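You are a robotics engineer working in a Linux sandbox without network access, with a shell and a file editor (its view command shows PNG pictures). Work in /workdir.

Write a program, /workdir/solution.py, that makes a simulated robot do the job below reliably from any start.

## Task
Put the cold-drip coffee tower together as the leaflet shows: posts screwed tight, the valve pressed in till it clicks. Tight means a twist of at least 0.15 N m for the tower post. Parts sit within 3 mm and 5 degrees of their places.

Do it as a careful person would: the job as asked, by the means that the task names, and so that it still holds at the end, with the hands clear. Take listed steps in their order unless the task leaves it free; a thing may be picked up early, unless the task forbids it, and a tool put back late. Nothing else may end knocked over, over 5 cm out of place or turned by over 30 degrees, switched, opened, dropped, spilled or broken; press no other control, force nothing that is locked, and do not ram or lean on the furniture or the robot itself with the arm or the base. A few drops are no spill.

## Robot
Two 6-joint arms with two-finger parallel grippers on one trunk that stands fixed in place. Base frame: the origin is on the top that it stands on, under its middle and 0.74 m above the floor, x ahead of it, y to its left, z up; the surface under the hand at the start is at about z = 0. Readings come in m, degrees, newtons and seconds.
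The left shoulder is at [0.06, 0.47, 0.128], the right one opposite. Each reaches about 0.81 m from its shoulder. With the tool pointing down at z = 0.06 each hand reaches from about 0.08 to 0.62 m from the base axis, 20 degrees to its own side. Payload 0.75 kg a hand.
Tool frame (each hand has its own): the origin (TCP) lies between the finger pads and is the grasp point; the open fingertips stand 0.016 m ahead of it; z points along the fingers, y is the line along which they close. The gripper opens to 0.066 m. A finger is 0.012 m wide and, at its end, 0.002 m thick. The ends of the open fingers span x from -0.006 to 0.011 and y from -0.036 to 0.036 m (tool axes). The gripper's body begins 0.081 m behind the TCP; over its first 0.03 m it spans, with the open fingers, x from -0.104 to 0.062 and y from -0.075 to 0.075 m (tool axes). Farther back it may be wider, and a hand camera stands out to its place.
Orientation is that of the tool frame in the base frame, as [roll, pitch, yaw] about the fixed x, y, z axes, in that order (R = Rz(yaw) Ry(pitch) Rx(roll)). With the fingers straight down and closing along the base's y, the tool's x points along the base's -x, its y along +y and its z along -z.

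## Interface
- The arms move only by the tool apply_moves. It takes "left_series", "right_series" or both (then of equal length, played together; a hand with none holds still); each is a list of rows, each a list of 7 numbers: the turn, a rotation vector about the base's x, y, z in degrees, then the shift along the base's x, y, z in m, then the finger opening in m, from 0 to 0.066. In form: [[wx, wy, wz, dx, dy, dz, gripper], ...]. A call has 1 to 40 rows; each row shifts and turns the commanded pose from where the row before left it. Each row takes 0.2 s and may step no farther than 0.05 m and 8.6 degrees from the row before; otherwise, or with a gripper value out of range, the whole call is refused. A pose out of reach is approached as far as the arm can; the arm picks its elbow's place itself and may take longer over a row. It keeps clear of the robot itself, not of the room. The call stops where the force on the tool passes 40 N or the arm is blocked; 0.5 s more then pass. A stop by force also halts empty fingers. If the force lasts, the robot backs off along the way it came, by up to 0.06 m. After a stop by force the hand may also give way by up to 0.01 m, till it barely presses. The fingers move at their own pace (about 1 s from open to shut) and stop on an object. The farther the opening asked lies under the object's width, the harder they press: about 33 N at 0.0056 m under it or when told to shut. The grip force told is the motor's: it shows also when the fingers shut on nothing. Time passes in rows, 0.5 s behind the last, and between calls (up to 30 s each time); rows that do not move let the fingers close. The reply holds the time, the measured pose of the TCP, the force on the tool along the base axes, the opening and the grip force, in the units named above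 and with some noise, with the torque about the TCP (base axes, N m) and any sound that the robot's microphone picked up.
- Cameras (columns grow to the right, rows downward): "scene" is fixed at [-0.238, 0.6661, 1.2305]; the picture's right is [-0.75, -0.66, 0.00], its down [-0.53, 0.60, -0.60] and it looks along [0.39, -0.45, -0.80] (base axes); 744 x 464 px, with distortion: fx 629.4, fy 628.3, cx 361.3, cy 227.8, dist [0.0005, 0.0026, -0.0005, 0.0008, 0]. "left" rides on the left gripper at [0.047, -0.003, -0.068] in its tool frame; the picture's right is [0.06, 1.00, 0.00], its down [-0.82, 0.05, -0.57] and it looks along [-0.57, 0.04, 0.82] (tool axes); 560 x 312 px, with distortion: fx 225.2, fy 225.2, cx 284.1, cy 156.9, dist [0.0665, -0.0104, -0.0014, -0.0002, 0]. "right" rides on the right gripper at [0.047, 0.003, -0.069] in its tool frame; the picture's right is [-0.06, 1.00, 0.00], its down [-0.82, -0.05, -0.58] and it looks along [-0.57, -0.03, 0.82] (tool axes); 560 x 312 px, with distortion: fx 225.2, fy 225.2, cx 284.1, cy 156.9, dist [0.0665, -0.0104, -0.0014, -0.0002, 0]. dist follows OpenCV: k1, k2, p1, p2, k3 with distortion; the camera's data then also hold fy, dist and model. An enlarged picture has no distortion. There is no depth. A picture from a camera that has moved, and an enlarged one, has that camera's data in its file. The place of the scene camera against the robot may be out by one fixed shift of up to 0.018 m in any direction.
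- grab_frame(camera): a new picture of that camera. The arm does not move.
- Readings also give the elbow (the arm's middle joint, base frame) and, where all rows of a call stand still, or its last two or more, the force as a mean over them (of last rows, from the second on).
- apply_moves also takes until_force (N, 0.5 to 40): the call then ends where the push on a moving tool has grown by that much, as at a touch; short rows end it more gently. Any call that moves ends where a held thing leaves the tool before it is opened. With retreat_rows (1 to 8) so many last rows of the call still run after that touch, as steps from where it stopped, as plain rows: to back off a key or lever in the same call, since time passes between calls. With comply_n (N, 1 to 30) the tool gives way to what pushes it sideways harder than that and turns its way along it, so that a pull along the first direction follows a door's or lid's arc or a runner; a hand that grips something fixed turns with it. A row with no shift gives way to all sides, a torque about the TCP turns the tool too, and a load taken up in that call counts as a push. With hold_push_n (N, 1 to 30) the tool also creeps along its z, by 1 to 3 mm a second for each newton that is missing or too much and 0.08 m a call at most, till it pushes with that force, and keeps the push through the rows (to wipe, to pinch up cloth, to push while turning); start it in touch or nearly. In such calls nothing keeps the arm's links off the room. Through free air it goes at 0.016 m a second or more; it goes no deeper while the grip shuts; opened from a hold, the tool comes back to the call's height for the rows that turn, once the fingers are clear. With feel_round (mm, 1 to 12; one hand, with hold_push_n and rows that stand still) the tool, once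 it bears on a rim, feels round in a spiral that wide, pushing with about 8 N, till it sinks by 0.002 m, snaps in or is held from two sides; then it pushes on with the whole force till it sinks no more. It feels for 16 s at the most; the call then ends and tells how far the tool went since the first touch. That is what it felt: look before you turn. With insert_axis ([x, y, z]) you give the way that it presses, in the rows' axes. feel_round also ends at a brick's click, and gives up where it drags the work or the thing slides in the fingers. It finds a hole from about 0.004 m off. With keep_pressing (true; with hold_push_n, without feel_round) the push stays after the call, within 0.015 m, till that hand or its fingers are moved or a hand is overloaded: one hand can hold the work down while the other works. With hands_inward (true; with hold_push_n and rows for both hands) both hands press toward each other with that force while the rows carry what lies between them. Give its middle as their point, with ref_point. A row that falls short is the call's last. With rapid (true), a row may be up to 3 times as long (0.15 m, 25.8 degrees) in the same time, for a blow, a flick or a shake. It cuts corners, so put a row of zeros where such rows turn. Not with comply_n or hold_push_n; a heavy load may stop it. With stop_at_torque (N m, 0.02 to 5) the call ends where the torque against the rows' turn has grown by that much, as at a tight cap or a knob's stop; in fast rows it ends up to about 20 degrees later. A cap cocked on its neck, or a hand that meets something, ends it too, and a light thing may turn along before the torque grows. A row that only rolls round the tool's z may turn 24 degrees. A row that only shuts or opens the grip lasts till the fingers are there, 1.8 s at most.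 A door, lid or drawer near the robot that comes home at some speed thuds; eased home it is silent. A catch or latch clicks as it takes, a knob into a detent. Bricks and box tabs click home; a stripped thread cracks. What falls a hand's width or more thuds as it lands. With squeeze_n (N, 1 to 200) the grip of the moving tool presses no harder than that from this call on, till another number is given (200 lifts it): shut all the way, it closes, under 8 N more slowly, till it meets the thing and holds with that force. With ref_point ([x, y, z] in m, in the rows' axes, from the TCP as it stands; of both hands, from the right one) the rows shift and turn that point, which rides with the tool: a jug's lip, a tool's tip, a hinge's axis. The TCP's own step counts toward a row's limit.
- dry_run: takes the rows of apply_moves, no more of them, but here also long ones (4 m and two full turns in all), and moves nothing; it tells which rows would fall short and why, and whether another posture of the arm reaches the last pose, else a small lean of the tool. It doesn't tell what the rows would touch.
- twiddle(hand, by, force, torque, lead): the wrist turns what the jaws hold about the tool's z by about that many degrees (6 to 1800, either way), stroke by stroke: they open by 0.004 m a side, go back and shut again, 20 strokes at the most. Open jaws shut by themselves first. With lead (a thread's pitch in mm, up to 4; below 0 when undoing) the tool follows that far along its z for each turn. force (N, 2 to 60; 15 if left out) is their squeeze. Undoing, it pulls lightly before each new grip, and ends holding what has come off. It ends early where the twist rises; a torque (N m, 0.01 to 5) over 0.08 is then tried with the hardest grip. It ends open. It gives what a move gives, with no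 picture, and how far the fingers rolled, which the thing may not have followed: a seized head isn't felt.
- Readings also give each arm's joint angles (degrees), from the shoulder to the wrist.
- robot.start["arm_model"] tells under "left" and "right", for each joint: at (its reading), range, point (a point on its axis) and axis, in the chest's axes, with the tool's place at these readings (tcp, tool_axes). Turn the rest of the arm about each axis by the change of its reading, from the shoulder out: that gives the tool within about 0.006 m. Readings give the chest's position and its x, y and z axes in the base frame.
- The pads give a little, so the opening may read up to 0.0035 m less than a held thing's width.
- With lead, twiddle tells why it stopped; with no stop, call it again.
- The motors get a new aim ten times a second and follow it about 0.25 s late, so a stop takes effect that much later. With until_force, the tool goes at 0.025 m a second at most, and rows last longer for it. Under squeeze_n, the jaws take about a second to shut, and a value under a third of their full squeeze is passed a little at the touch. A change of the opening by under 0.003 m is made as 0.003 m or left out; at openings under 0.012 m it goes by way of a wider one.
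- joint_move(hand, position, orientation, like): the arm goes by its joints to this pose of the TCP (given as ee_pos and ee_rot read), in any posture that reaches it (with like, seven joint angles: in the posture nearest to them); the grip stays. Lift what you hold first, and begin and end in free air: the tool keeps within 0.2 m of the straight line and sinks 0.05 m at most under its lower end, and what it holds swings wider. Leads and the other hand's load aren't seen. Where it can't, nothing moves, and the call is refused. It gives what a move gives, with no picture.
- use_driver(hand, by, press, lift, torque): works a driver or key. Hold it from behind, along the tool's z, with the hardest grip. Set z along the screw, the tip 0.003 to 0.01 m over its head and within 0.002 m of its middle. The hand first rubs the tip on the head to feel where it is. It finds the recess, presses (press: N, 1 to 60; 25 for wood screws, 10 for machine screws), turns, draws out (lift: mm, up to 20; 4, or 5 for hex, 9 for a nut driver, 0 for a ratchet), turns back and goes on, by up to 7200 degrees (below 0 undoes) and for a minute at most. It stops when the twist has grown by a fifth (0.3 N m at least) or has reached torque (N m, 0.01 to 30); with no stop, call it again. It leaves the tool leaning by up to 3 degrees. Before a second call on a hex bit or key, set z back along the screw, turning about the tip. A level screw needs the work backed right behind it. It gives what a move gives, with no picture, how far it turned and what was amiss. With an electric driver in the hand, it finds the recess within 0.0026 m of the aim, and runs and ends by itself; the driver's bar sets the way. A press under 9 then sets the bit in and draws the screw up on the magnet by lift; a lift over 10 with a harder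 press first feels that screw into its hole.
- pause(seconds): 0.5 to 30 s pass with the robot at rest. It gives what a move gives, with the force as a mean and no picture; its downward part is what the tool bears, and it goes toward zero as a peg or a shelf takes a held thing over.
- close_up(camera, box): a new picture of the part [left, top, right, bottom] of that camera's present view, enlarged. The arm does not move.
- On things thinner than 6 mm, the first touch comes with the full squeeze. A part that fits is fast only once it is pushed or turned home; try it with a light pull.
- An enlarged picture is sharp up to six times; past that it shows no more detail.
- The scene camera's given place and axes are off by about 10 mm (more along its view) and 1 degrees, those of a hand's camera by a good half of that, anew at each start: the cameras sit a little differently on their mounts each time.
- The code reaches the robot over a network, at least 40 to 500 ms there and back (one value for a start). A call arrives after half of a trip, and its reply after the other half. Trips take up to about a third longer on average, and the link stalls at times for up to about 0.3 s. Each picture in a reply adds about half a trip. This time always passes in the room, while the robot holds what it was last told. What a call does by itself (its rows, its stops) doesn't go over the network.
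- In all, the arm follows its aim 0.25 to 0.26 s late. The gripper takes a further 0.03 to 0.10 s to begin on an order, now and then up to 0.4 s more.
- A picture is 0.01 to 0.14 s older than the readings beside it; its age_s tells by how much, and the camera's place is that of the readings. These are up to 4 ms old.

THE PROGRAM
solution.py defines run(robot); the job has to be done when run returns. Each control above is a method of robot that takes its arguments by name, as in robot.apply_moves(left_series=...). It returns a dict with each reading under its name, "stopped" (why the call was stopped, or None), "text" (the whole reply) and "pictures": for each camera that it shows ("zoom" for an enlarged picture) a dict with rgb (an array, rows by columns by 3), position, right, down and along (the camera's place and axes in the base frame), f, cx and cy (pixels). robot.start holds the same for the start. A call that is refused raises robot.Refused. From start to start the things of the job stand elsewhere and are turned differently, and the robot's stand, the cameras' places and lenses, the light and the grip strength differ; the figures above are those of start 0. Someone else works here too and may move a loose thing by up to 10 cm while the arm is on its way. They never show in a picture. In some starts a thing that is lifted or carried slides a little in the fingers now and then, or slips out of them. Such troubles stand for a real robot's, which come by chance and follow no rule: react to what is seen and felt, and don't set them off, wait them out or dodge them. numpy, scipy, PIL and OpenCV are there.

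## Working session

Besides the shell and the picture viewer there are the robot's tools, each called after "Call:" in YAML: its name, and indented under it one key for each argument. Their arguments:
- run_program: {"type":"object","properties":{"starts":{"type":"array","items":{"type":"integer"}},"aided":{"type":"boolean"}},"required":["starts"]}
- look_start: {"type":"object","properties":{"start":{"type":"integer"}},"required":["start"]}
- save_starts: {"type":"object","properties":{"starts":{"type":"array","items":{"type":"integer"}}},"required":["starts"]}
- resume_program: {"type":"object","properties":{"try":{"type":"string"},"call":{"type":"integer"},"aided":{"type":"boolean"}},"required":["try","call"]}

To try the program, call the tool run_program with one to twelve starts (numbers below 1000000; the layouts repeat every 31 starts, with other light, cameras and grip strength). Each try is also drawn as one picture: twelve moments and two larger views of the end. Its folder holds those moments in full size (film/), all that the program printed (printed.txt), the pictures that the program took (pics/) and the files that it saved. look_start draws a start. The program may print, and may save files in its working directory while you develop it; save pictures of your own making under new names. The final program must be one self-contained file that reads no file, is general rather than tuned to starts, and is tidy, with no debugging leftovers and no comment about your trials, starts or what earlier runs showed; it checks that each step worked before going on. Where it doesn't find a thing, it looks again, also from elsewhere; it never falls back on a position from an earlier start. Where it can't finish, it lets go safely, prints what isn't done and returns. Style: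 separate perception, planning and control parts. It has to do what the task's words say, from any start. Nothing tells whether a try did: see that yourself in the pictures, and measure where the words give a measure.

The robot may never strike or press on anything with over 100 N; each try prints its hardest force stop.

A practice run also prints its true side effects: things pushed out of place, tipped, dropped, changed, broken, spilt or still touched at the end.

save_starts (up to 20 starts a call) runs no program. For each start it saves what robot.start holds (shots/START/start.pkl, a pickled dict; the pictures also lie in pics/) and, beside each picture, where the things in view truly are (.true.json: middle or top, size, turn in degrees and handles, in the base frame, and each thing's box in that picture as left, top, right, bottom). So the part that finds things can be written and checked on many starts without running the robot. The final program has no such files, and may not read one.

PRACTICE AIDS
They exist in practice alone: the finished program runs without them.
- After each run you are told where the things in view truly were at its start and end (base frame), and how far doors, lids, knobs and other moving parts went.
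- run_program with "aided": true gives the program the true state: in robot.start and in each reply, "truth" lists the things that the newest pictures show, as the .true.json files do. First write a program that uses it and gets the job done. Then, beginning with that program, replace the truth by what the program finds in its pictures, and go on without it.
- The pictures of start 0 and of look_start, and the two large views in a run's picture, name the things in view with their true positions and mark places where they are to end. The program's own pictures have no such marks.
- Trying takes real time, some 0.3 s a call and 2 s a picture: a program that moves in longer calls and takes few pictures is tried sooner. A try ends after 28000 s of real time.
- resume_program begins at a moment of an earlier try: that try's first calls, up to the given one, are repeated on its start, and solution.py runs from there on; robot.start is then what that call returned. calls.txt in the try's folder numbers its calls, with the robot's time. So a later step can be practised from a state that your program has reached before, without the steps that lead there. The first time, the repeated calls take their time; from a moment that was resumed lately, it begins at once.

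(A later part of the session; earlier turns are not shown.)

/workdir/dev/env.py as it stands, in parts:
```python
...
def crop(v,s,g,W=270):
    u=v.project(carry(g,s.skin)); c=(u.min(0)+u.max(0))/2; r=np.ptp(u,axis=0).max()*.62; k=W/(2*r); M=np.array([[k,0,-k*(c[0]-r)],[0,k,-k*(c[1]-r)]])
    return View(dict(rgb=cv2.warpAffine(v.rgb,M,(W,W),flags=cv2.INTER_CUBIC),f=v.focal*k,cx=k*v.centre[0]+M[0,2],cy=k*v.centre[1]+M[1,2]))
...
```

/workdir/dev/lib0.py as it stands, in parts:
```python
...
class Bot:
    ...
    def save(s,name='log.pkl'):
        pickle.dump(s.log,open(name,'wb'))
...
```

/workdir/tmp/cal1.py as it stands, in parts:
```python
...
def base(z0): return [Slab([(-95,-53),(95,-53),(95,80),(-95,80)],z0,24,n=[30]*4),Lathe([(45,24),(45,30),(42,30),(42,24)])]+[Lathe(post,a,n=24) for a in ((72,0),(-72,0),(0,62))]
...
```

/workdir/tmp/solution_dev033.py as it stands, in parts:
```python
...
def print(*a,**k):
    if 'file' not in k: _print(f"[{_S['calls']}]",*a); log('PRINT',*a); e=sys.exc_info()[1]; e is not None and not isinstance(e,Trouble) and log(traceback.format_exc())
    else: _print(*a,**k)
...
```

Call:
run_program:
  starts: [20,21,22,23,24,25,26,27,28,29,30]
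  aided: false

```text
start 20: the program ran to its end; ended at 1504 s after 941 calls; force stops 0; side effects: none; picture: runs/034_start20/film.png
truly, at the start (base frame, m): coffee tower base middle [0.413, 0.072, 0.073], turned -5.0 degrees; coffee carafe middle [0.381, 0.238, 0.036], turned -48.0 degrees; carafe funnel middle [0.217, 0.025, 0.01], turned -56.0 degrees; dark tower shelf middle [0.182, 0.305, 0.008], turned -136.0 degrees; pale tower shelf middle [0.407, 0.451, 0.017], turned -121.0 degrees; grounds cup middle [0.393, -0.3, 0.037], turned -164.0 degrees; filter stone middle [0.129, 0.056, 0.022], turned -105.0 degrees; sprinkler dish middle [0.08, -0.123, 0.01], turned 170.0 degrees; water flask middle [0.367, -0.428, 0.04], turned 81.0 degrees; flask lid middle [0.477, -0.393, 0.014], turned -136.0 degrees; tower post middle [0.238, -0.083, 0.05], turned -100.0 degrees; tower post middle [0.38, -0.142, 0.05], turned -54.0 degrees; tower post middle [0.332, -0.189, 0.05], turned -110.0 degrees; drip valve middle [0.564, -0.141, 0.02], turned 94.0 degrees; leaflet middle [0.65, 0.296, 0.133], turned -89.0 degrees
truly, at the end (base frame, m): coffee tower base middle [0.426, 0.084, 0.073], turned -15.0 degrees; coffee carafe middle [0.423, 0.071, 0.06], turned -168.0 degrees; carafe funnel middle [0.422, 0.071, 0.099], turned 36.0 degrees; dark tower shelf middle [0.429, 0.096, 0.13], turned -16.0 degrees; pale tower shelf middle [0.428, 0.095, 0.228], turned -15.0 degrees; grounds cup middle [0.422, 0.071, 0.155], turned -87.0 degrees; filter stone middle [0.422, 0.071, 0.161], turned -135.0 degrees; sprinkler dish middle [0.422, 0.07, 0.195], turned -132.0 degrees; water flask middle [0.421, 0.07, 0.279], turned -9.0 degrees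; flask lid middle [0.422, 0.07, 0.326], turned 150.0 degrees; tower post middle [0.492, 0.052, 0.186], turned -9.0 degrees; tower post middle [0.439, 0.131, 0.186], turned -74.0 degrees; tower post middle [0.353, 0.09, 0.186], turned -127.0 degrees; drip valve middle [0.422, 0.071, 0.23], turned 43.0 degrees; leaflet middle [0.65, 0.296, 0.133], turned -89.0 degrees
The tower is built.

start 21: the program ran to its end; ended at 1406 s after 892 calls; force stops 0; side effects: none; picture: runs/034_start21/film.png
truly, at the start (base frame, m): coffee tower base middle [0.404, -0.006, 0.073], turned -94.0 degrees; carafe funnel middle [0.274, 0.163, 0.01], turned -141.0 degrees; dark tower shelf middle [0.298, 0.43, 0.009], turned 104.0 degrees; pale tower shelf middle [0.445, 0.24, 0.009], turned 89.0 degrees; grounds cup middle [0.346, -0.153, 0.037], turned 80.0 degrees; filter stone middle [0.253, -0.087, 0.022], turned 107.0 degrees; sprinkler dish middle [0.536, -0.426, 0.01], turned 49.0 degrees; water flask middle [0.551, -0.271, 0.04], turned -87.0 degrees; flask lid middle [0.567, -0.103, 0.014], turned -29.0 degrees; tower post middle [0.266, -0.206, 0.05], turned -95.0 degrees; tower post middle [0.376, -0.309, 0.05], turned -59.0 degrees; tower post middle [0.329, -0.257, 0.05], turned -121.0 degrees; drip valve middle [0.171, -0.196, 0.02], turned -172.0 degrees; leaflet middle [0.626, 0.325, 0.133], turned -94.0 degrees
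truly, at the end (base frame, m): coffee tower base middle [0.404, -0.007, 0.073], turned -94.0 degrees; coffee carafe middle [0.391, -0.007, 0.06], turned 81.0 degrees; carafe funnel middle [0.391, -0.006, 0.099], turned -29.0 degrees; dark tower shelf middle [0.417, -0.009, 0.13], turned -94.0 degrees; pale tower shelf middle [0.416, -0.009, 0.228], turned -94.0 degrees; grounds cup middle [0.391, -0.006, 0.155], turned 77.0 degrees; filter stone middle [0.39, -0.007, 0.161], turned 69.0 degrees; sprinkler dish middle [0.39, -0.006, 0.195], turned 31.0 degrees; water flask middle [0.391, -0.006, 0.279], turned 5.0 degrees; flask lid middle [0.391, -0.005, 0.326], turned -48.0 degrees; tower post middle [0.452, -0.011, 0.186], turned 0.0 degrees; tower post middle [0.385, -0.078, 0.186], turned -155.0 degrees; tower post middle [0.396, 0.066, 0.186], turned -10.0 degrees; drip valve middle [0.391, -0.007, 0.23], turned 158.0 degrees
The tower is built.

start 22: the program ran to its end; ended at 1495 s after 848 calls; force stops 0; side effects: none; picture: runs/034_start22/film.png
truly, at the start (base frame, m): coffee tower base middle [0.363, -0.009, 0.073], turned -95.0 degrees; coffee carafe middle [0.16, 0.163, 0.036], turned 27.0 degrees; carafe funnel middle [0.436, 0.167, 0.01], turned 17.0 degrees; dark tower shelf middle [0.265, 0.382, 0.019], turned 114.0 degrees; pale tower shelf middle [0.42, 0.34, 0.018], turned -90.0 degrees; grounds cup middle [0.533, 0.035, 0.037], turned 9.0 degrees; filter stone middle [0.363, -0.185, 0.022], turned -101.0 degrees; sprinkler dish middle [0.218, -0.405, 0.01], turned -95.0 degrees; water flask middle [0.531, -0.086, 0.04], turned -114.0 degrees; flask lid middle [0.36, -0.265, 0.014], turned -67.0 degrees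; tower post middle [0.286, -0.199, 0.05], turned -74.0 degrees; tower post middle [0.227, -0.205, 0.05], turned -69.0 degrees; tower post middle [0.299, -0.349, 0.05], turned -112.0 degrees; drip valve middle [0.209, -0.009, 0.02], turned -142.0 degrees; leaflet middle [0.633, 0.317, 0.133], turned -92.0 degrees
truly, at the end (base frame, m): coffee tower base middle [0.369, -0.011, 0.073], turned -92.0 degrees; coffee carafe middle [0.355, -0.01, 0.06], turned -42.0 degrees; carafe funnel middle [0.355, -0.01, 0.099], turned -143.0 degrees; dark tower shelf middle [0.38, -0.012, 0.13], turned -93.0 degrees; pale tower shelf middle [0.38, -0.012, 0.228], turned -92.0 degrees; grounds cup middle [0.355, -0.01, 0.155], turned 64.0 degrees; filter stone middle [0.356, -0.01, 0.161], turned -109.0 degrees; sprinkler dish middle [0.354, -0.01, 0.195], turned 40.0 degrees; water flask middle [0.355, -0.01, 0.279], turned -78.0 degrees; flask lid middle [0.354, -0.012, 0.326], turned -108.0 degrees; tower post middle [0.417, -0.013, 0.186], turned 41.0 degrees; tower post middle [0.352, -0.083, 0.186], turned -166.0 degrees; tower post middle [0.358, 0.061, 0.186], turned -15.0 degrees; drip valve middle [0.355, -0.011, 0.23], turned -19.0 degrees
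sprinkler dish: the sprinkler dish is not where it was
The tower is built.

start 23: the program ran to its end; ended at 1419 s after 841 calls; force stops 0; side effects: none; picture: runs/034_start23/film.png
truly, at the start (base frame, m): coffee tower base middle [0.204, 0.082, 0.073], turned 171.0 degrees; coffee carafe middle [0.378, 0.038, 0.036], turned 23.0 degrees; carafe funnel middle [0.087, 0.297, 0.01], turned 67.0 degrees; dark tower shelf middle [0.23, 0.29, 0.018], turned -90.0 degrees; pale tower shelf middle [0.391, 0.329, 0.017], turned 124.0 degrees; grounds cup middle [0.109, -0.268, 0.037], turned -180.0 degrees; filter stone middle [0.024, -0.305, 0.022], turned -59.0 degrees; sprinkler dish middle [0.309, -0.384, 0.01], turned 155.0 degrees; water flask middle [0.301, -0.261, 0.04], turned 44.0 degrees; flask lid middle [0.344, -0.529, 0.014], turned 138.0 degrees; tower post middle [0.213, -0.127, 0.05], turned -52.0 degrees; tower post middle [0.168, -0.323, 0.05], turned -115.0 degrees; tower post middle [0.216, -0.341, 0.05], turned -115.0 degrees; drip valve middle [0.376, -0.129, 0.02], turned -38.0 degrees; leaflet middle [0.598, 0.263, 0.133], turned -90.0 degrees
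truly, at the end (base frame, m): coffee tower base middle [0.205, 0.084, 0.073], turned 172.0 degrees; coffee carafe middle [0.206, 0.097, 0.06], turned -80.0 degrees; carafe funnel middle [0.206, 0.098, 0.099], turned 94.0 degrees; dark tower shelf middle [0.202, 0.073, 0.13], turned 172.0 degrees; pale tower shelf middle [0.203, 0.073, 0.228], turned 172.0 degrees; grounds cup middle [0.207, 0.098, 0.155], turned -172.0 degrees; filter stone middle [0.208, 0.098, 0.161], turned -110.0 degrees; sprinkler dish middle [0.207, 0.097, 0.195], turned -72.0 degrees; water flask middle [0.206, 0.098, 0.279], turned -50.0 degrees; flask lid middle [0.205, 0.097, 0.326], turned 81.0 degrees; tower post middle [0.198, 0.036, 0.186], turned -18.0 degrees; tower post middle [0.278, 0.088, 0.186], turned 31.0 degrees; tower post middle [0.135, 0.108, 0.186], turned 46.0 degrees; drip valve middle [0.206, 0.098, 0.23], turned 71.0 degrees; leaflet middle [0.598, 0.263, 0.133], turned -90.0 degrees
The tower is built.

start 24: the program ran to its end; ended at 1157 s after 769 calls; force stops 0; side effects: none; picture: runs/034_start24/film.png
truly, at the start (base frame, m): coffee tower base middle [0.244, 0.091, 0.073], turned -6.0 degrees; coffee carafe middle [0.39, 0.253, 0.036], turned -90.0 degrees; carafe funnel middle [0.231, 0.239, 0.01], turned -98.0 degrees; dark tower shelf middle [0.053, 0.298, 0.006], turned -41.0 degrees; pale tower shelf middle [0.371, 0.406, 0.018], turned -93.0 degrees; grounds cup middle [0.402, 0.134, 0.037], turned -152.0 degrees; filter stone middle [0.079, 0.076, 0.022], turned -14.0 degrees; sprinkler dish middle [0.283, -0.225, 0.01], turned 130.0 degrees; water flask middle [0.504, -0.009, 0.04], turned -176.0 degrees; flask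 lid middle [0.392, -0.369, 0.014], turned -112.0 degrees; tower post middle [0.146, -0.154, 0.05], turned -126.0 degrees; tower post middle [0.099, -0.137, 0.05], turned -125.0 degrees; tower post middle [0.091, -0.208, 0.05], turned -62.0 degrees; drip valve middle [0.379, -0.06, 0.02], turned -112.0 degrees; leaflet middle [0.596, 0.339, 0.133], turned -88.0 degrees
truly, at the end (base frame, m): coffee tower base middle [0.244, 0.094, 0.073], turned -5.0 degrees; coffee carafe middle [0.243, 0.081, 0.06], turned -110.0 degrees; carafe funnel middle [0.242, 0.08, 0.099], turned -104.0 degrees; dark tower shelf middle [0.245, 0.106, 0.13], turned -5.0 degrees; pale tower shelf middle [0.245, 0.107, 0.228], turned -5.0 degrees; grounds cup middle [0.243, 0.081, 0.155], turned -103.0 degrees; filter stone middle [0.244, 0.081, 0.161], turned 124.0 degrees; sprinkler dish middle [0.243, 0.08, 0.195], turned 49.0 degrees; water flask middle [0.244, 0.082, 0.279], turned 134.0 degrees; flask lid middle [0.243, 0.082, 0.326], turned -163.0 degrees; tower post middle [0.171, 0.088, 0.186], turned -129.0 degrees; tower post middle [0.315, 0.074, 0.186], turned -128.0 degrees; tower post middle [0.249, 0.143, 0.186], turned -68.0 degrees; drip valve middle [0.243, 0.082, 0.23], turned -107.0 degrees; leaflet middle [0.596, 0.339, 0.133], turned -88.0 degrees
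sprinkler dish: the sprinkler dish is not where it was
The tower is built.

start 25: the program ran to its end; ended at 1381 s after 820 calls; force stops 0; side effects: none; picture: runs/034_start25/film.png
truly, at the start (base frame, m): coffee tower base middle [0.045, 0.208, 0.073], turned -63.0 degrees; coffee carafe middle [0.392, 0.109, 0.036], turned -150.0 degrees; carafe funnel middle [0.426, 0.22, 0.01], turned 85.0 degrees; dark tower shelf middle [0.23, 0.39, 0.018], turned -90.0 degrees; pale tower shelf middle [0.419, 0.43, 0.016], turned 73.0 degrees; grounds cup middle [0.0, -0.146, 0.037], turned -90.0 degrees; filter stone middle [0.141, -0.048, 0.022], turned 80.0 degrees; sprinkler dish middle [0.267, -0.313, 0.01], turned 117.0 degrees; water flask middle [0.252, 0.049, 0.04], turned -123.0 degrees; flask lid middle [0.272, -0.446, 0.014], turned 5.0 degrees; tower post middle [0.287, -0.051, 0.05], turned -76.0 degrees; tower post middle [0.249, -0.145, 0.05], turned -69.0 degrees; tower post middle [0.194, -0.282, 0.05], turned -125.0 degrees; drip valve middle [0.53, -0.192, 0.02], turned -169.0 degrees; leaflet middle [0.604, 0.34, 0.133], turned -90.0 degrees
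truly, at the end (base frame, m): coffee tower base middle [0.046, 0.21, 0.073], turned -64.0 degrees; coffee carafe middle [0.034, 0.204, 0.06], turned 87.0 degrees; carafe funnel middle [0.033, 0.204, 0.099], turned 50.0 degrees; dark tower shelf middle [0.056, 0.215, 0.13], turned -64.0 degrees; pale tower shelf middle [0.056, 0.216, 0.228], turned -64.0 degrees; grounds cup middle [0.033, 0.204, 0.155], turned 69.0 degrees; filter stone middle [0.034, 0.205, 0.161], turned 46.0 degrees; sprinkler dish middle [0.033, 0.204, 0.195], turned 133.0 degrees; water flask middle [0.033, 0.205, 0.279], turned 3.0 degrees; flask lid middle [0.033, 0.205, 0.326], turned -24.0 degrees; tower post middle [0.066, 0.14, 0.186], turned -146.0 degrees; tower post middle [0.089, 0.232, 0.186], turned -130.0 degrees; tower post middle [0.002, 0.269, 0.186], turned 165.0 degrees; drip valve middle [0.033, 0.204, 0.23], turned -136.0 degrees; leaflet middle [0.604, 0.34, 0.133], turned -90.0 degrees
The tower is built.

start 26: the program ran to its end; ended at 1438 s after 821 calls; force stops 0; side effects: none; picture: runs/034_start26/film.png
truly, at the start (base frame, m): coffee tower base middle [0.328, 0.018, 0.073], turned -82.0 degrees; coffee carafe middle [0.504, -0.033, 0.036], turned -41.0 degrees; carafe funnel middle [0.461, 0.097, 0.01], turned 84.0 degrees; dark tower shelf middle [0.129, 0.304, 0.006], turned -28.0 degrees; pale tower shelf middle [0.449, 0.361, 0.018], turned -81.0 degrees; grounds cup middle [0.139, 0.07, 0.037], turned -48.0 degrees; filter stone middle [0.046, -0.117, 0.022], turned 123.0 degrees; sprinkler dish middle [0.642, -0.198, 0.01], turned -83.0 degrees; water flask middle [0.372, -0.23, 0.04], turned -149.0 degrees; flask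 lid middle [0.427, -0.385, 0.014], turned -52.0 degrees; tower post middle [0.167, -0.135, 0.05], turned -60.0 degrees; tower post middle [0.278, -0.172, 0.05], turned -102.0 degrees; tower post middle [0.255, -0.27, 0.05], turned -87.0 degrees; drip valve middle [0.236, -0.396, 0.02], turned 141.0 degrees; leaflet middle [0.638, 0.275, 0.133], turned -91.0 degrees
truly, at the end (base frame, m): coffee tower base middle [0.33, 0.021, 0.073], turned -81.0 degrees; coffee carafe middle [0.317, 0.019, 0.06], turned -31.0 degrees; carafe funnel middle [0.317, 0.018, 0.099], turned -102.0 degrees; dark tower shelf middle [0.341, 0.022, 0.13], turned -81.0 degrees; pale tower shelf middle [0.342, 0.023, 0.228], turned -81.0 degrees; grounds cup middle [0.315, 0.019, 0.155], turned 66.0 degrees; filter stone middle [0.314, 0.019, 0.161], turned 146.0 degrees; sprinkler dish middle [0.315, 0.018, 0.195], turned -20.0 degrees; water flask middle [0.317, 0.02, 0.279], turned 96.0 degrees; flask lid middle [0.316, 0.019, 0.326], turned -51.0 degrees; tower post middle [0.378, 0.028, 0.186], turned -54.0 degrees; tower post middle [0.327, -0.053, 0.186], turned -12.0 degrees; tower post middle [0.305, 0.09, 0.186], turned 42.0 degrees; drip valve middle [0.317, 0.019, 0.23], turned -48.0 degrees
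The tower is built.

start 27: the program ran to its end; ended at 1850 s after 954 calls; force stops 0; side effects: none; picture: runs/034_start27/film.png
truly, at the start (base frame, m): coffee tower base middle [0.328, 0.072, 0.073], turned 92.0 degrees; coffee carafe middle [0.49, 0.009, 0.036], turned 162.0 degrees; carafe funnel middle [0.183, 0.145, 0.01], turned -7.0 degrees; dark tower shelf middle [0.259, 0.382, 0.019], turned 100.0 degrees; pale tower shelf middle [0.447, 0.302, 0.018], turned 10.0 degrees; grounds cup middle [0.602, -0.02, 0.037], turned 84.0 degrees; filter stone middle [0.328, -0.082, 0.022], turned 79.0 degrees; sprinkler dish middle [0.305, -0.479, 0.01], turned 37.0 degrees; water flask middle [0.522, -0.449, 0.04], turned 35.0 degrees; flask lid middle [0.321, -0.316, 0.014], turned 122.0 degrees; tower post middle [0.246, -0.186, 0.05], turned -111.0 degrees; tower post middle [0.262, -0.133, 0.05], turned -126.0 degrees; drip valve middle [0.577, -0.176, 0.02], turned 42.0 degrees
truly, at the end (base frame, m): coffee tower base middle [0.326, 0.074, 0.073], turned 92.0 degrees; coffee carafe middle [0.339, 0.075, 0.06], turned 127.0 degrees; carafe funnel middle [0.339, 0.075, 0.099], turned 29.0 degrees; dark tower shelf middle [0.314, 0.075, 0.13], turned 92.0 degrees; pale tower shelf middle [0.315, 0.074, 0.228], turned 92.0 degrees; grounds cup middle [0.339, 0.076, 0.155], turned 95.0 degrees; filter stone middle [0.34, 0.077, 0.161], turned -10.0 degrees; sprinkler dish middle [0.34, 0.076, 0.195], turned -84.0 degrees; water flask middle [0.339, 0.074, 0.279], turned 83.0 degrees; flask lid middle [0.339, 0.073, 0.326], turned 62.0 degrees; tower post middle [0.343, 0.003, 0.186], turned -33.0 degrees; tower post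 middle [0.278, 0.072, 0.186], turned -33.0 degrees; tower post middle [0.337, 0.147, 0.186], turned 59.0 degrees; drip valve middle [0.34, 0.075, 0.23], turned 43.0 degrees
The tower is built.

start 28: the program ran to its end; ended at 1084 s after 756 calls; force stops 0; side effects: none; picture: runs/034_start28/film.png
truly, at the start (base frame, m): coffee tower base middle [0.267, -0.098, 0.073], turned -14.0 degrees; coffee carafe middle [0.373, 0.125, 0.036], turned -64.0 degrees; carafe funnel middle [0.267, 0.045, 0.01], turned -75.0 degrees; dark tower shelf middle [0.081, 0.247, 0.006], turned -57.0 degrees; pale tower shelf middle [0.364, 0.354, 0.018], turned 43.0 degrees; grounds cup middle [0.095, -0.105, 0.037], turned 146.0 degrees; filter stone middle [0.509, -0.278, 0.022], turned 41.0 degrees; sprinkler dish middle [0.257, -0.471, 0.01], turned 45.0 degrees; water flask middle [0.476, -0.177, 0.04], turned -177.0 degrees; flask lid middle [0.449, -0.481, 0.014], turned 25.0 degrees; tower post middle [0.223, -0.25, 0.05], turned -120.0 degrees; tower post middle [0.067, -0.222, 0.05], turned -77.0 degrees; tower post middle [0.148, -0.342, 0.05], turned -79.0 degrees; drip valve middle [0.114, -0.286, 0.02], turned -177.0 degrees; leaflet middle [0.594, 0.229, 0.133], turned -87.0 degrees
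truly, at the end (base frame, m): coffee tower base middle [0.267, -0.1, 0.073], turned -14.0 degrees; coffee carafe middle [0.263, -0.113, 0.06], turned -33.0 degrees; carafe funnel middle [0.263, -0.113, 0.099], turned -168.0 degrees; dark tower shelf middle [0.269, -0.089, 0.13], turned -14.0 degrees; pale tower shelf middle [0.269, -0.089, 0.228], turned -14.0 degrees; grounds cup middle [0.263, -0.113, 0.155], turned 142.0 degrees; filter stone middle [0.263, -0.114, 0.161], turned -107.0 degrees; sprinkler dish middle [0.263, -0.112, 0.195], turned 54.0 degrees; water flask middle [0.263, -0.114, 0.279], turned -44.0 degrees; flask lid middle [0.262, -0.114, 0.326], turned -36.0 degrees; tower post middle [0.193, -0.096, 0.186], turned -142.0 degrees; tower post middle [0.278, -0.053, 0.186], turned -93.0 degrees; tower post middle [0.333, -0.13, 0.186], turned -102.0 degrees; drip valve middle [0.263, -0.114, 0.23], turned 167.0 degrees; leaflet middle [0.594, 0.229, 0.133], turned -87.0 degrees
The tower is built.

start 29: the program ran to its end; ended at 1601 s after 943 calls; force stops 0; side effects: none; picture: runs/034_start29/film.png
truly, at the start (base frame, m): coffee tower base middle [0.431, -0.054, 0.073], turned -58.0 degrees; coffee carafe middle [0.37, 0.139, 0.036], turned -79.0 degrees; carafe funnel middle [0.211, -0.072, 0.01], turned -124.0 degrees; dark tower shelf middle [0.184, 0.077, 0.006], turned -160.0 degrees; pale tower shelf middle [0.438, 0.352, 0.016], turned 100.0 degrees; grounds cup middle [0.395, -0.229, 0.037], turned 135.0 degrees; filter stone middle [0.179, -0.346, 0.022], turned -130.0 degrees; sprinkler dish middle [0.243, -0.461, 0.01], turned 1.0 degrees; water flask middle [0.55, -0.258, 0.04], turned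 169.0 degrees; flask lid middle [0.385, -0.494, 0.014], turned -88.0 degrees; tower post middle [0.249, -0.215, 0.05], turned -94.0 degrees; tower post middle [0.13, -0.218, 0.05], turned -110.0 degrees; tower post middle [0.265, -0.309, 0.05], turned -98.0 degrees; drip valve middle [0.342, -0.319, 0.02], turned 97.0 degrees; leaflet middle [0.654, 0.183, 0.133], turned -90.0 degrees
truly, at the end (base frame, m): coffee tower base middle [0.43, -0.056, 0.073], turned -59.0 degrees; coffee carafe middle [0.417, -0.063, 0.06], turned -127.0 degrees; carafe funnel middle [0.417, -0.063, 0.099], turned -170.0 degrees; dark tower shelf middle [0.44, -0.049, 0.13], turned -59.0 degrees; pale tower shelf middle [0.44, -0.05, 0.228], turned -59.0 degrees; grounds cup middle [0.418, -0.063, 0.155], turned -100.0 degrees; filter stone middle [0.418, -0.062, 0.161], turned -175.0 degrees; sprinkler dish middle [0.417, -0.062, 0.195], turned 144.0 degrees; water flask middle [0.418, -0.062, 0.279], turned 112.0 degrees; flask lid middle [0.418, -0.063, 0.326], turned -120.0 degrees; tower post middle [0.471, -0.031, 0.186], turned -49.0 degrees; tower post middle [0.455, -0.124, 0.186], turned -21.0 degrees; tower post middle [0.381, -0.001, 0.186], turned 26.0 degrees; drip valve middle [0.418, -0.063, 0.23], turned 23.0 degrees
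The tower is built.

start 30: the program ran to its end; ended at 1262 s after 817 calls; force stops 0; side effects: none; picture: runs/034_start30/film.png
truly, at the start (base frame, m): coffee tower base middle [0.272, 0.02, 0.073], turned -95.0 degrees; coffee carafe middle [0.39, 0.203, 0.036], turned 133.0 degrees; carafe funnel middle [0.267, 0.217, 0.01], turned 58.0 degrees; dark tower shelf middle [0.09, 0.254, 0.006], turned 34.0 degrees; pale tower shelf middle [0.389, 0.398, 0.018], turned 98.0 degrees; grounds cup middle [0.269, -0.137, 0.037], turned 12.0 degrees; filter stone middle [0.309, -0.213, 0.022], turned -100.0 degrees; sprinkler dish middle [0.269, -0.315, 0.01], turned -2.0 degrees; water flask middle [0.497, -0.205, 0.04], turned -31.0 degrees; flask lid middle [0.442, -0.407, 0.014], turned 120.0 degrees; tower post middle [0.159, -0.099, 0.05], turned -64.0 degrees; tower post middle [0.058, -0.137, 0.05], turned -106.0 degrees; tower post middle [0.199, -0.194, 0.05], turned -73.0 degrees; drip valve middle [0.406, -0.029, 0.02], turned 6.0 degrees; leaflet middle [0.599, 0.353, 0.133], turned -90.0 degrees
truly, at the end (base frame, m): coffee tower base middle [0.279, 0.025, 0.073], turned -92.0 degrees; coffee carafe middle [0.266, 0.025, 0.06], turned 147.0 degrees; carafe funnel middle [0.265, 0.024, 0.099], turned -17.0 degrees; dark tower shelf middle [0.291, 0.024, 0.13], turned -92.0 degrees; pale tower shelf middle [0.29, 0.024, 0.228], turned -92.0 degrees; grounds cup middle [0.264, 0.025, 0.155], turned -82.0 degrees; filter stone middle [0.265, 0.024, 0.161], turned -171.0 degrees; sprinkler dish middle [0.265, 0.026, 0.195], turned 169.0 degrees; water flask middle [0.265, 0.024, 0.279], turned 3.0 degrees; flask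 lid middle [0.264, 0.024, 0.326], turned -21.0 degrees; tower post middle [0.327, 0.023, 0.186], turned -16.0 degrees; tower post middle [0.267, 0.097, 0.186], turned -158.0 degrees; tower post middle [0.263, -0.047, 0.186], turned -118.0 degrees; drip valve middle [0.265, 0.024, 0.23], turned -30.0 degrees; leaflet middle [0.599, 0.353, 0.133], turned -90.0 degrees
valve: stopped in row 5 (right hand): the held thing left the tool; the commanded pose is now the measured one
The tower is built.
```

```bash
cd /workdir && grep -n '^STUDS' solution.py && cat > tmp/m034.py <<'EOF'
import numpy as np
# base(x,y,yaw) | carafe funnel dark(x,y,yaw) pale(x,y,yaw) cup stone dish flask lid post post post valve  (mm, from the run reply)
D={
20:[(426,84,-15),(423,71),(422,71),(429,96,-16),(428,95,-15),(422,71),(422,71),(422,70),(421,70),(422,70),(492,52),(439,131),(353,90),(422,71)],
21:[(404,-7,-94),(391,-7),(391,-6),(417,-9,-94),(416,-9,-94),(391,-6),(390,-7),(390,-6),(391,-6),(391,-5),(452,-11),(385,-78),(396,66),(391,-7)],
22:[(369,-11,-92),(355,-10),(355,-10),(380,-12,-93),(380,-12,-92),(355,-10),(356,-10),(354,-10),(355,-10),(354,-12),(417,-13),(352,-83),(358,61),(355,-11)],
23:[(205,84,172),(206,97),(206,98),(202,73,172),(203,73,172),(207,98),(208,98),(207,97),(206,98),(205,97),(198,36),(278,88),(135,108),(206,98)],
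24:[(244,94,-5),(243,81),(242,80),(245,106,-5),(245,107,-5),(243,81),(244,81),(243,80),(244,82),(243,82),(171,88),(315,74),(249,143),(243,82)],
25:[(46,210,-64),(34,204),(33,204),(56,215,-64),(56,216,-64),(33,204),(34,205),(33,204),(33,205),(33,205),(66,140),(89,232),(2,269),(33,204)],
26:[(330,21,-81),(317,19),(317,18),(341,22,-81),(342,23,-81),(315,19),(314,19),(315,18),(317,20),(316,19),(378,28),(327,-53),(305,90),(317,19)],
27:[(326,74,92),(339,75),(339,75),(314,75,92),(315,74,92),(339,76),(340,77),(340,76),(339,74),(339,73),(343,3),(278,72),(337,147),(340,75)],
28:[(267,-100,-14),(263,-113),(263,-113),(269,-89,-14),(269,-89,-14),(263,-113),(263,-114),(263,-112),(263,-114),(262,-114),(193,-96),(278,-53),(333,-130),(263,-114)],
29:[(430,-56,-59),(417,-63),(417,-63),(440,-49,-59),(440,-50,-59),(418,-63),(418,-62),(417,-62),(418,-62),(418,-63),(471,-31),(455,-124),(381,-1),(418,-63)],
30:[(279,25,-92),(266,25),(265,24),(291,24,-92),(290,24,-92),(264,25),(265,24),(265,26),(265,24),(264,24),(327,23),(267,97),(263,-47),(265,24)]}
N="base carafe funnel dark pale cup stone dish flask lid post post post valve".split()
for k,v in D.items():
    a=np.radians(v[0][2]);R=np.array([[np.cos(a),-np.sin(a)],[np.sin(a),np.cos(a)]])
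    studs=np.array([(-72,0),(72,0),(0,62)]);P=np.array(v[10:13],float)
    axis=np.array(v[0][:2])+R@[0,-13.5]
    off={}
    for n,p in zip(N[1:],v[1:]):
        l=R.T@(np.array(p[:2])-axis)
        e=np.linalg.norm(l-[0,25]) if n in('dark','pale') else np.linalg.norm(studs-l,axis=1).min() if n=='post' else np.linalg.norm(l)
        off[n]=max(off.get(n,0),e)
    w=max(off,key=off.get)
    print(k,'worst %.1f mm (%s)'%(off[w],w),'shelf yaw off',v[3][2]-v[0][2],v[4][2]-v[0][2])
EOF
python3 tmp/m034.py; ls runs/034_start30 runs/034_start30/film; grep -c . runs/034_start30/calls.txt; tail -3 runs/034_start30/calls.txt | cut -c1-300
```

```text
347:STUDS = [(-72, 0), (72, 0), (0, 62)]
20 worst 1.8 mm (flask) shelf yaw off -1 0
21 worst 1.9 mm (dark) shelf yaw off 0 0
22 worst 2.1 mm (lid) shelf yaw off -1 0
23 worst 1.9 mm (lid) shelf yaw off 0 0
24 worst 1.9 mm (flask) shelf yaw off 0 0
25 worst 1.3 mm (flask) shelf yaw off 0 0
26 worst 2.7 mm (stone) shelf yaw off 0 0
27 worst 2.6 mm (stone) shelf yaw off 0 0
28 worst 2.0 mm (lid) shelf yaw off 0 0
29 worst 1.7 mm (dish) shelf yaw off 0 0
30 worst 2.1 mm (lid) shelf yaw off 0 0
runs/034_start30:
calls.txt
film
film.png
pics
printed.txt
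solution.py

runs/034_start30/film:
00_0s.png
01_47s.png
02_91s.png
03_152s.png
04_220s.png
05_305s.png
06_424s.png
07_578s.png
08_753s.png
09_932s.png
10_1089s.png
11_1262s.png
817
815 1255.6 s close_up
816 1255.9 s close_up
817 1261.7 s apply_moves
```

View /workdir/runs/034_start30/film.png

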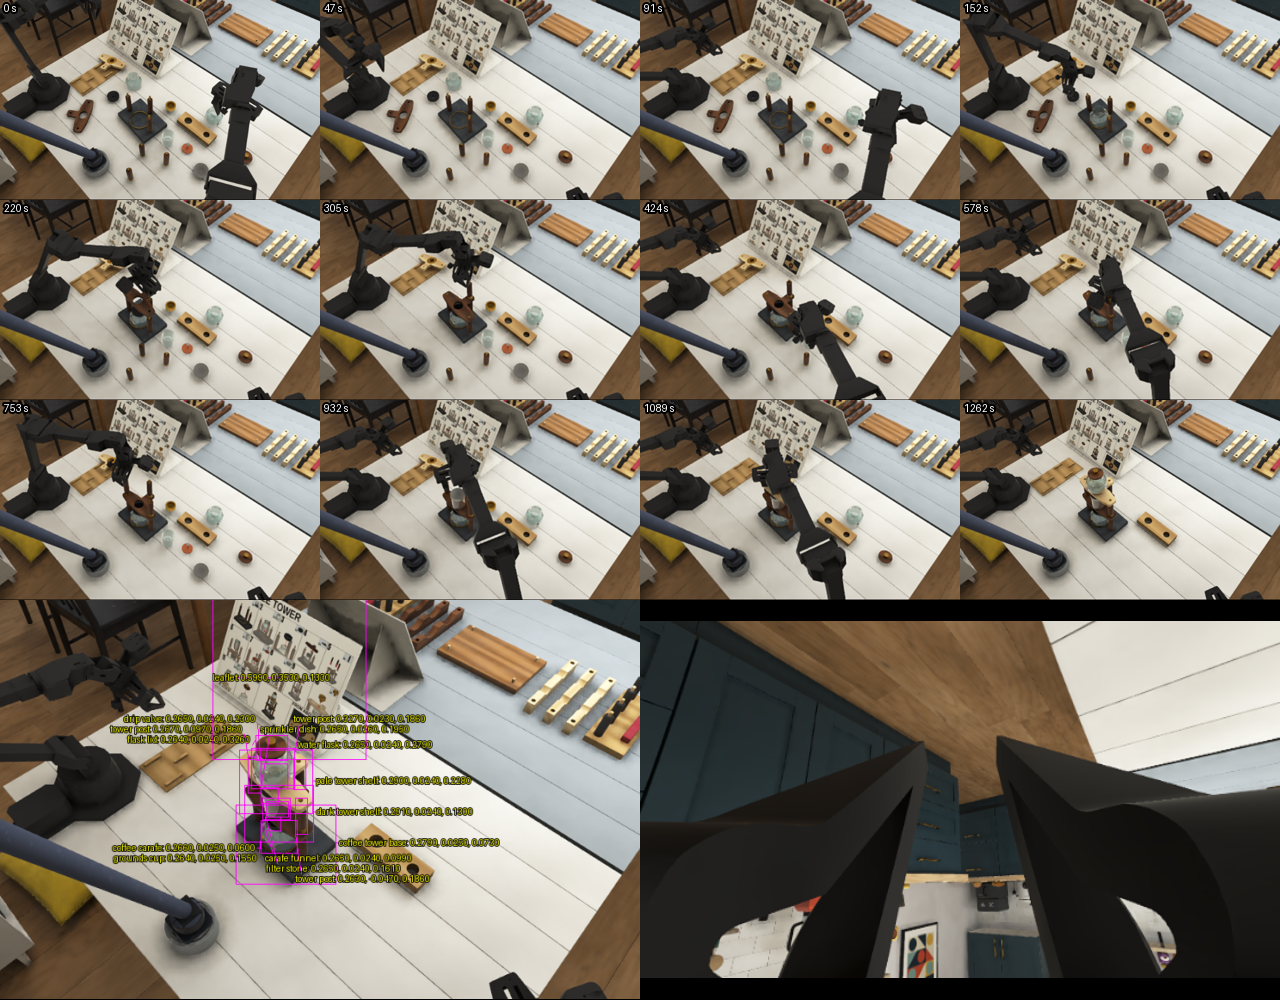

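```bash
cd /workdir && python3 - <<'EOF'
from PIL import Image, ImageDraw
import glob
ims=[]
for s in range(20,31):
    im=Image.open(sorted(glob.glob(f'runs/034_start{s}/film/*.png'))[-1]).convert('RGB')
    w,h=im.size
    im=im.crop((int(w*.12),0,int(w*.78),int(h*.9))).resize((440,375),Image.LANCZOS)
    ImageDraw.Draw(im).text((4,4),str(s),fill=(255,255,0)); ims.append(im)
S=Image.new('RGB',(440*4,375*3))
for i,im in enumerate(ims): S.paste(im,(440*(i%4),375*(i//4)))
S.save('tmp/ends034.png')
EOF
sed -n '/# Fastening/,/^# ====/p' solution.py; grep -n 'Trouble' runs/034_start30/printed.txt | head; cat runs/034_start30/printed.txt | cut -c1-200; grep -vE 'apply_moves$|close_up$|grab_frame$|pause$' runs/034_start30/calls.txt | head; ls runs/034_start30/pics | wc -l; ls runs/034_start30/pics | tail -5; cmp solution.py runs/034_start30/solution.py && echo same
```

```text
    # Fastening

    def screw(self, post, stroke):
        """Turns a post down, stroke by stroke, till its thread has run out and the wrist has felt it tight."""
        def axis():
            return shift(*self.world.pose(post)[:3, 3])

        self.reach(post, stroke.entry, axis())
        self.glide(axis() @ stroke.grasp.tool)
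        lean, limit = stroke.grasp.lean * DEG, max(post.turned, THREAD) + 400 * DEG
        spin, firm = 0.0, 0
        while post.turned < THREAD + 70 * DEG + lean or (firm < 2 and post.turned < limit):
            self.swing(axis(), stroke.back - spin, axis() @ turn(Z, spin) @ stroke.grasp.tool)
            self.world.loosen(post, doubt(0.2, 1, 0.2, 1))
            self.sight(post)
            self.settle(axis() @ turn(Z, stroke.back) @ stroke.grasp.tool)
            self.pinch(post, stroke.grasp)
            sweep = min(stroke.sweep, max(THREAD - post.turned, 0) + 45 * DEG)
            firm += self.wind(post, axis(), sweep, self.TIGHT * np.cos(lean))
            spin = stroke.back - sweep
            self.arm.set_grip(stroke.grasp.opening)
        self.swing(axis(), -spin, axis() @ turn(Z, spin) @ stroke.grasp.tool)
        self.glide(axis() @ stroke.entry.tool)
        self.glide(self.tool @ shift(z=-STANDOFF))
        if not firm:
            raise Trouble("the post doesn't get tight")

    def wind(self, post, axis, sweep, tight):
        """Turns a pinched post, briskly while it runs free; tells whether it was felt to be tight."""
        firm = False
        while sweep > 0:
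            piece = min(sweep, np.clip(THREAD - 40 * DEG - post.turned, 15 * DEG, 110 * DEG))
            self.swing(axis, -piece)
            sweep, post.turned = sweep - piece, post.turned + piece
            firm |= post.turned > THREAD - 45 * DEG and self.arm.twist > tight
        return firm

    def press(self, thing, tool):
        """Presses on a thing with the shut fingers at this pose, ever harder, till a click is heard."""
        link, before = self.world.link, self.world.centre(thing)
        self.arm.set_grip(0)
        self.travel_to(shift(z=0.03) @ tool)
        self.world.loosen(thing, doubt(1, 1.5, 1, 1))
        self.sight(thing)
        tool = shift(*self.world.centre(thing) - before) @ tool
        self.settle(shift(z=0.014) @ tool)
        self.glide(shift(z=0.006) @ tool, 0.03, free=False)
        clicks, depth = link.clicks, -0.004
        while link.clicks == clicks and self.arm.push < self.HARD_PUSH and depth < 0.07:
            self.arm.strain_toward(self.flaws.readings(shift(z=-depth) @ tool))
            depth += np.interp(self.arm.push, (15, self.HARD_PUSH), (2.5 * MM, 1 * MM))
        self.rise(0.04)


# ======================================================================================
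valve: stopped in row 5 (right hand): the held thing left the tool; the commanded pose is now the measured one
The tower is built.
1 0.8 s joint_move
3 5.8 s joint_move
658 1022.0 s joint_move
434
865_zoom.png
873_zoom.json
873_zoom.png
874_zoom.json
874_zoom.png
same
```

View /workdir/tmp/ends034.png

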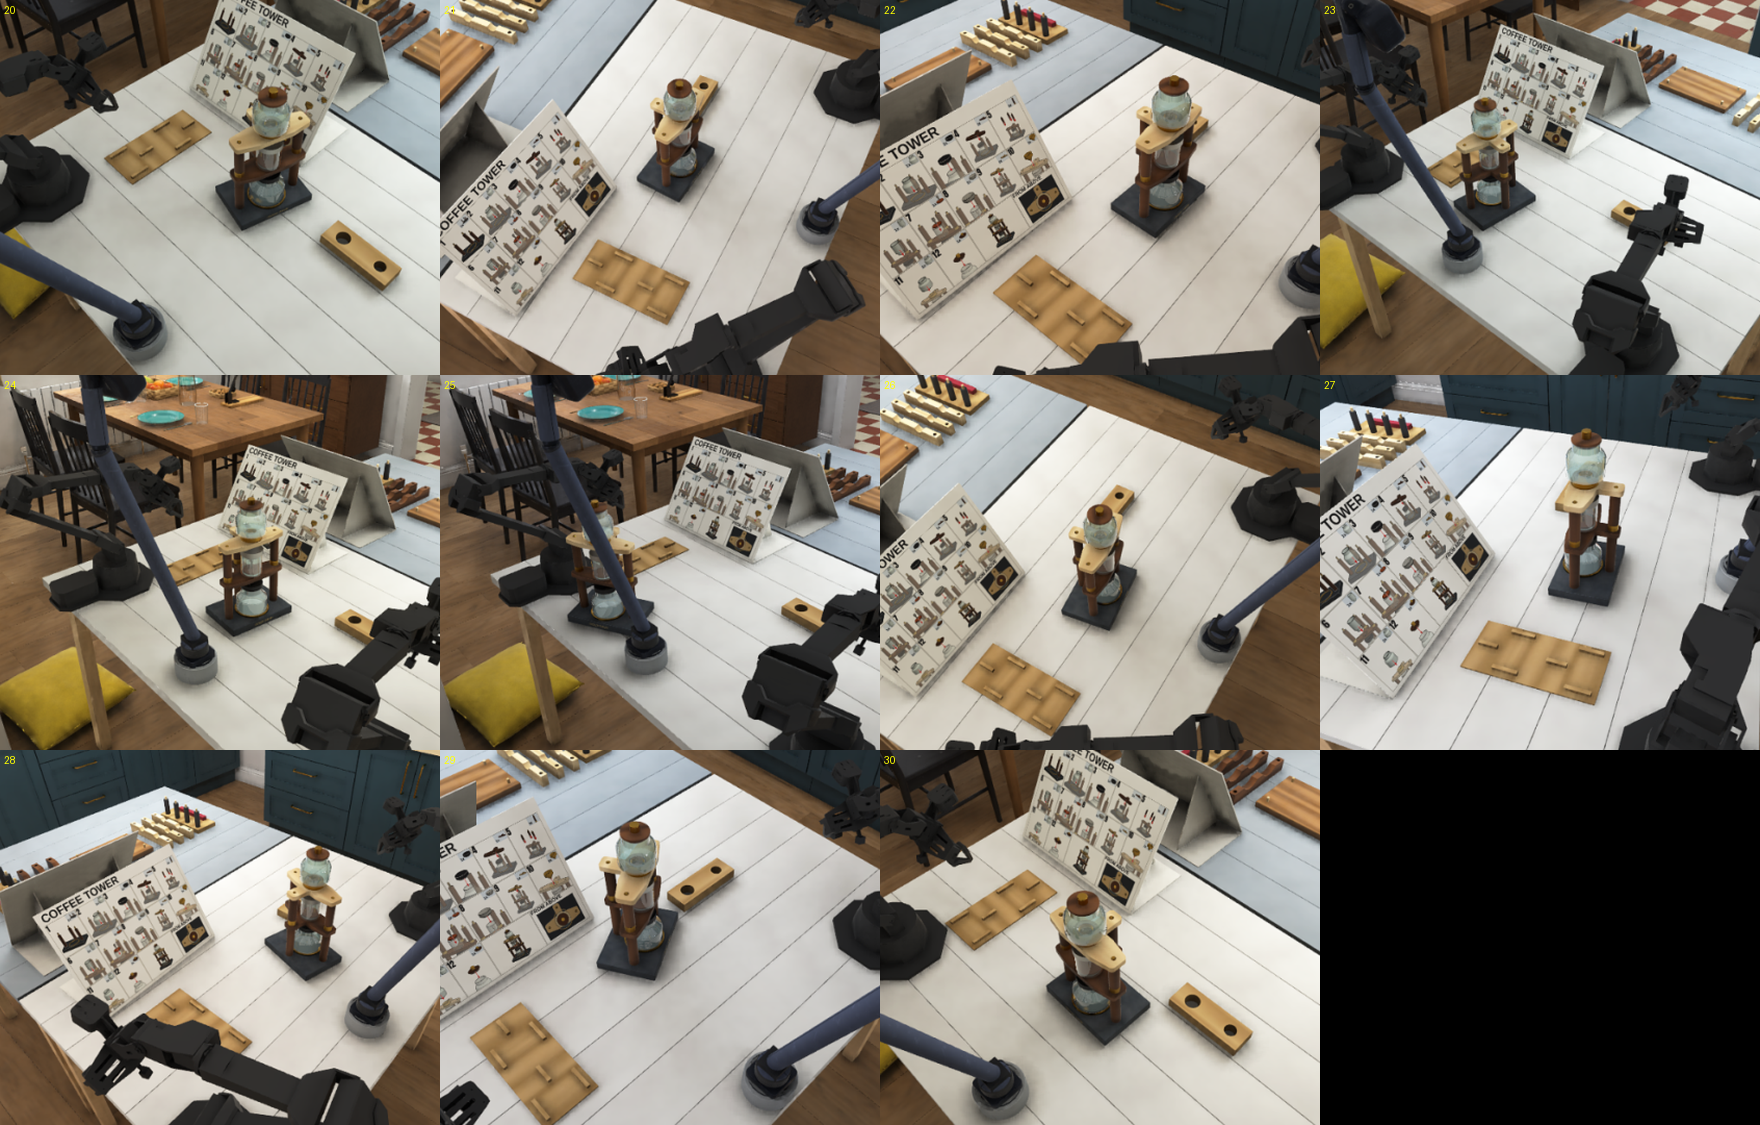

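```bash
cd /workdir && grep -n 'TIGHT\b' solution.py | head -3; sed -n '645,690p' runs/034_start30/calls.txt | tr '\n' ';' ; echo; ls runs/034_start30/pics/*.png | awk -F/ '{print $NF}' | awk -F_ '$1>=680 && $1<=760' | tr '\n' ' '
```

```text
2210:    TIGHT = 0.2
2527:            firm += self.wind(post, axis(), sweep, self.TIGHT * np.cos(lean))
645 1005.3 s close_up;646 1008.1 s apply_moves;647 1009.2 s apply_moves;648 1010.2 s apply_moves;649 1011.3 s apply_moves;650 1012.3 s apply_moves;651 1012.5 s close_up;652 1014.5 s apply_moves;653 1015.6 s apply_moves;654 1015.8 s close_up;655 1017.3 s apply_moves;656 1019.1 s apply_moves;657 1021.1 s apply_moves;658 1022.0 s joint_move;659 1023.3 s apply_moves;660 1025.5 s apply_moves;661 1030.6 s apply_moves;662 1030.8 s close_up;663 1031.0 s close_up;664 1031.2 s close_up;665 1031.4 s close_up;666 1032.7 s close_up;667 1033.9 s close_up;668 1038.6 s apply_moves;669 1039.8 s apply_moves;670 1040.0 s close_up;671 1042.6 s apply_moves;672 1042.7 s close_up;673 1048.7 s apply_moves;674 1051.0 s apply_moves;675 1051.1 s close_up;676 1054.0 s apply_moves;677 1055.1 s apply_moves;678 1055.2 s close_up;679 1057.4 s apply_moves;680 1058.5 s apply_moves;681 1059.6 s apply_moves;682 1059.7 s close_up;683 1061.7 s apply_moves;684 1063.5 s apply_moves;685 1065.3 s apply_moves;686 1065.5 s close_up;687 1071.2 s apply_moves;688 1071.3 s close_up;689 1073.5 s apply_moves;690 1073.6 s close_up;
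691_zoom.png 694_zoom.png 695_zoom.png 699_zoom.png 705_zoom.png 708_zoom.png 716_zoom.png 717_zoom.png 718_zoom.png 719_zoom.png 720_zoom.png 721_zoom.png 725_zoom.png 727_zoom.png 730_zoom.png 733_zoom.png 737_zoom.png 741_zoom.png 743_zoom.png 745_zoom.png 746_zoom.png 748_zoom.png 
```

```bash
cd /workdir && python3 - <<'EOF'
from PIL import Image, ImageDraw
ns=[705,708,721,725,727,730]
S=Image.new('RGB',(480*3,290*2))
for i,n in enumerate(ns):
    im=Image.open(f'runs/034_start30/pics/{n}_zoom.png').convert('RGB').resize((480,290))
    ImageDraw.Draw(im).text((4,4),str(n),fill=(255,0,0)); S.paste(im,(480*(i%3),290*(i//3)))
S.save('tmp/slip30.png')
EOF
for s in $(seq 20 30); do cmp -s solution.py runs/034_start$s/solution.py || echo differs $s; done
```

```text
(no output)
```

View /workdir/tmp/slip30.png

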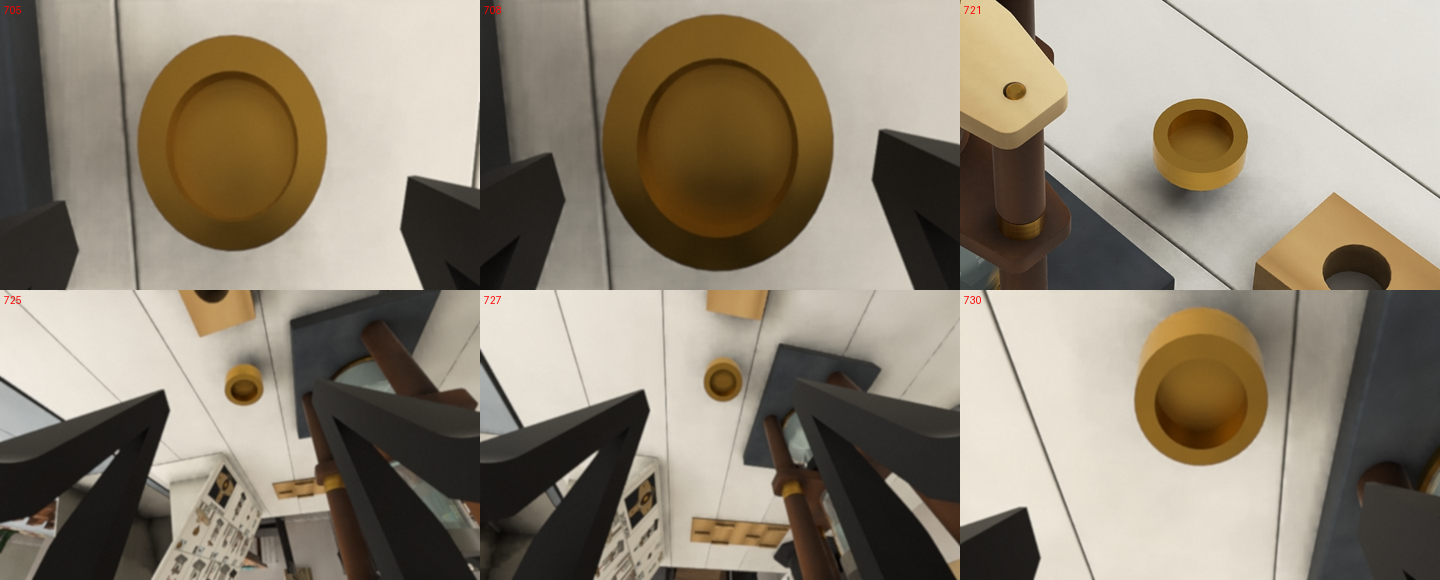

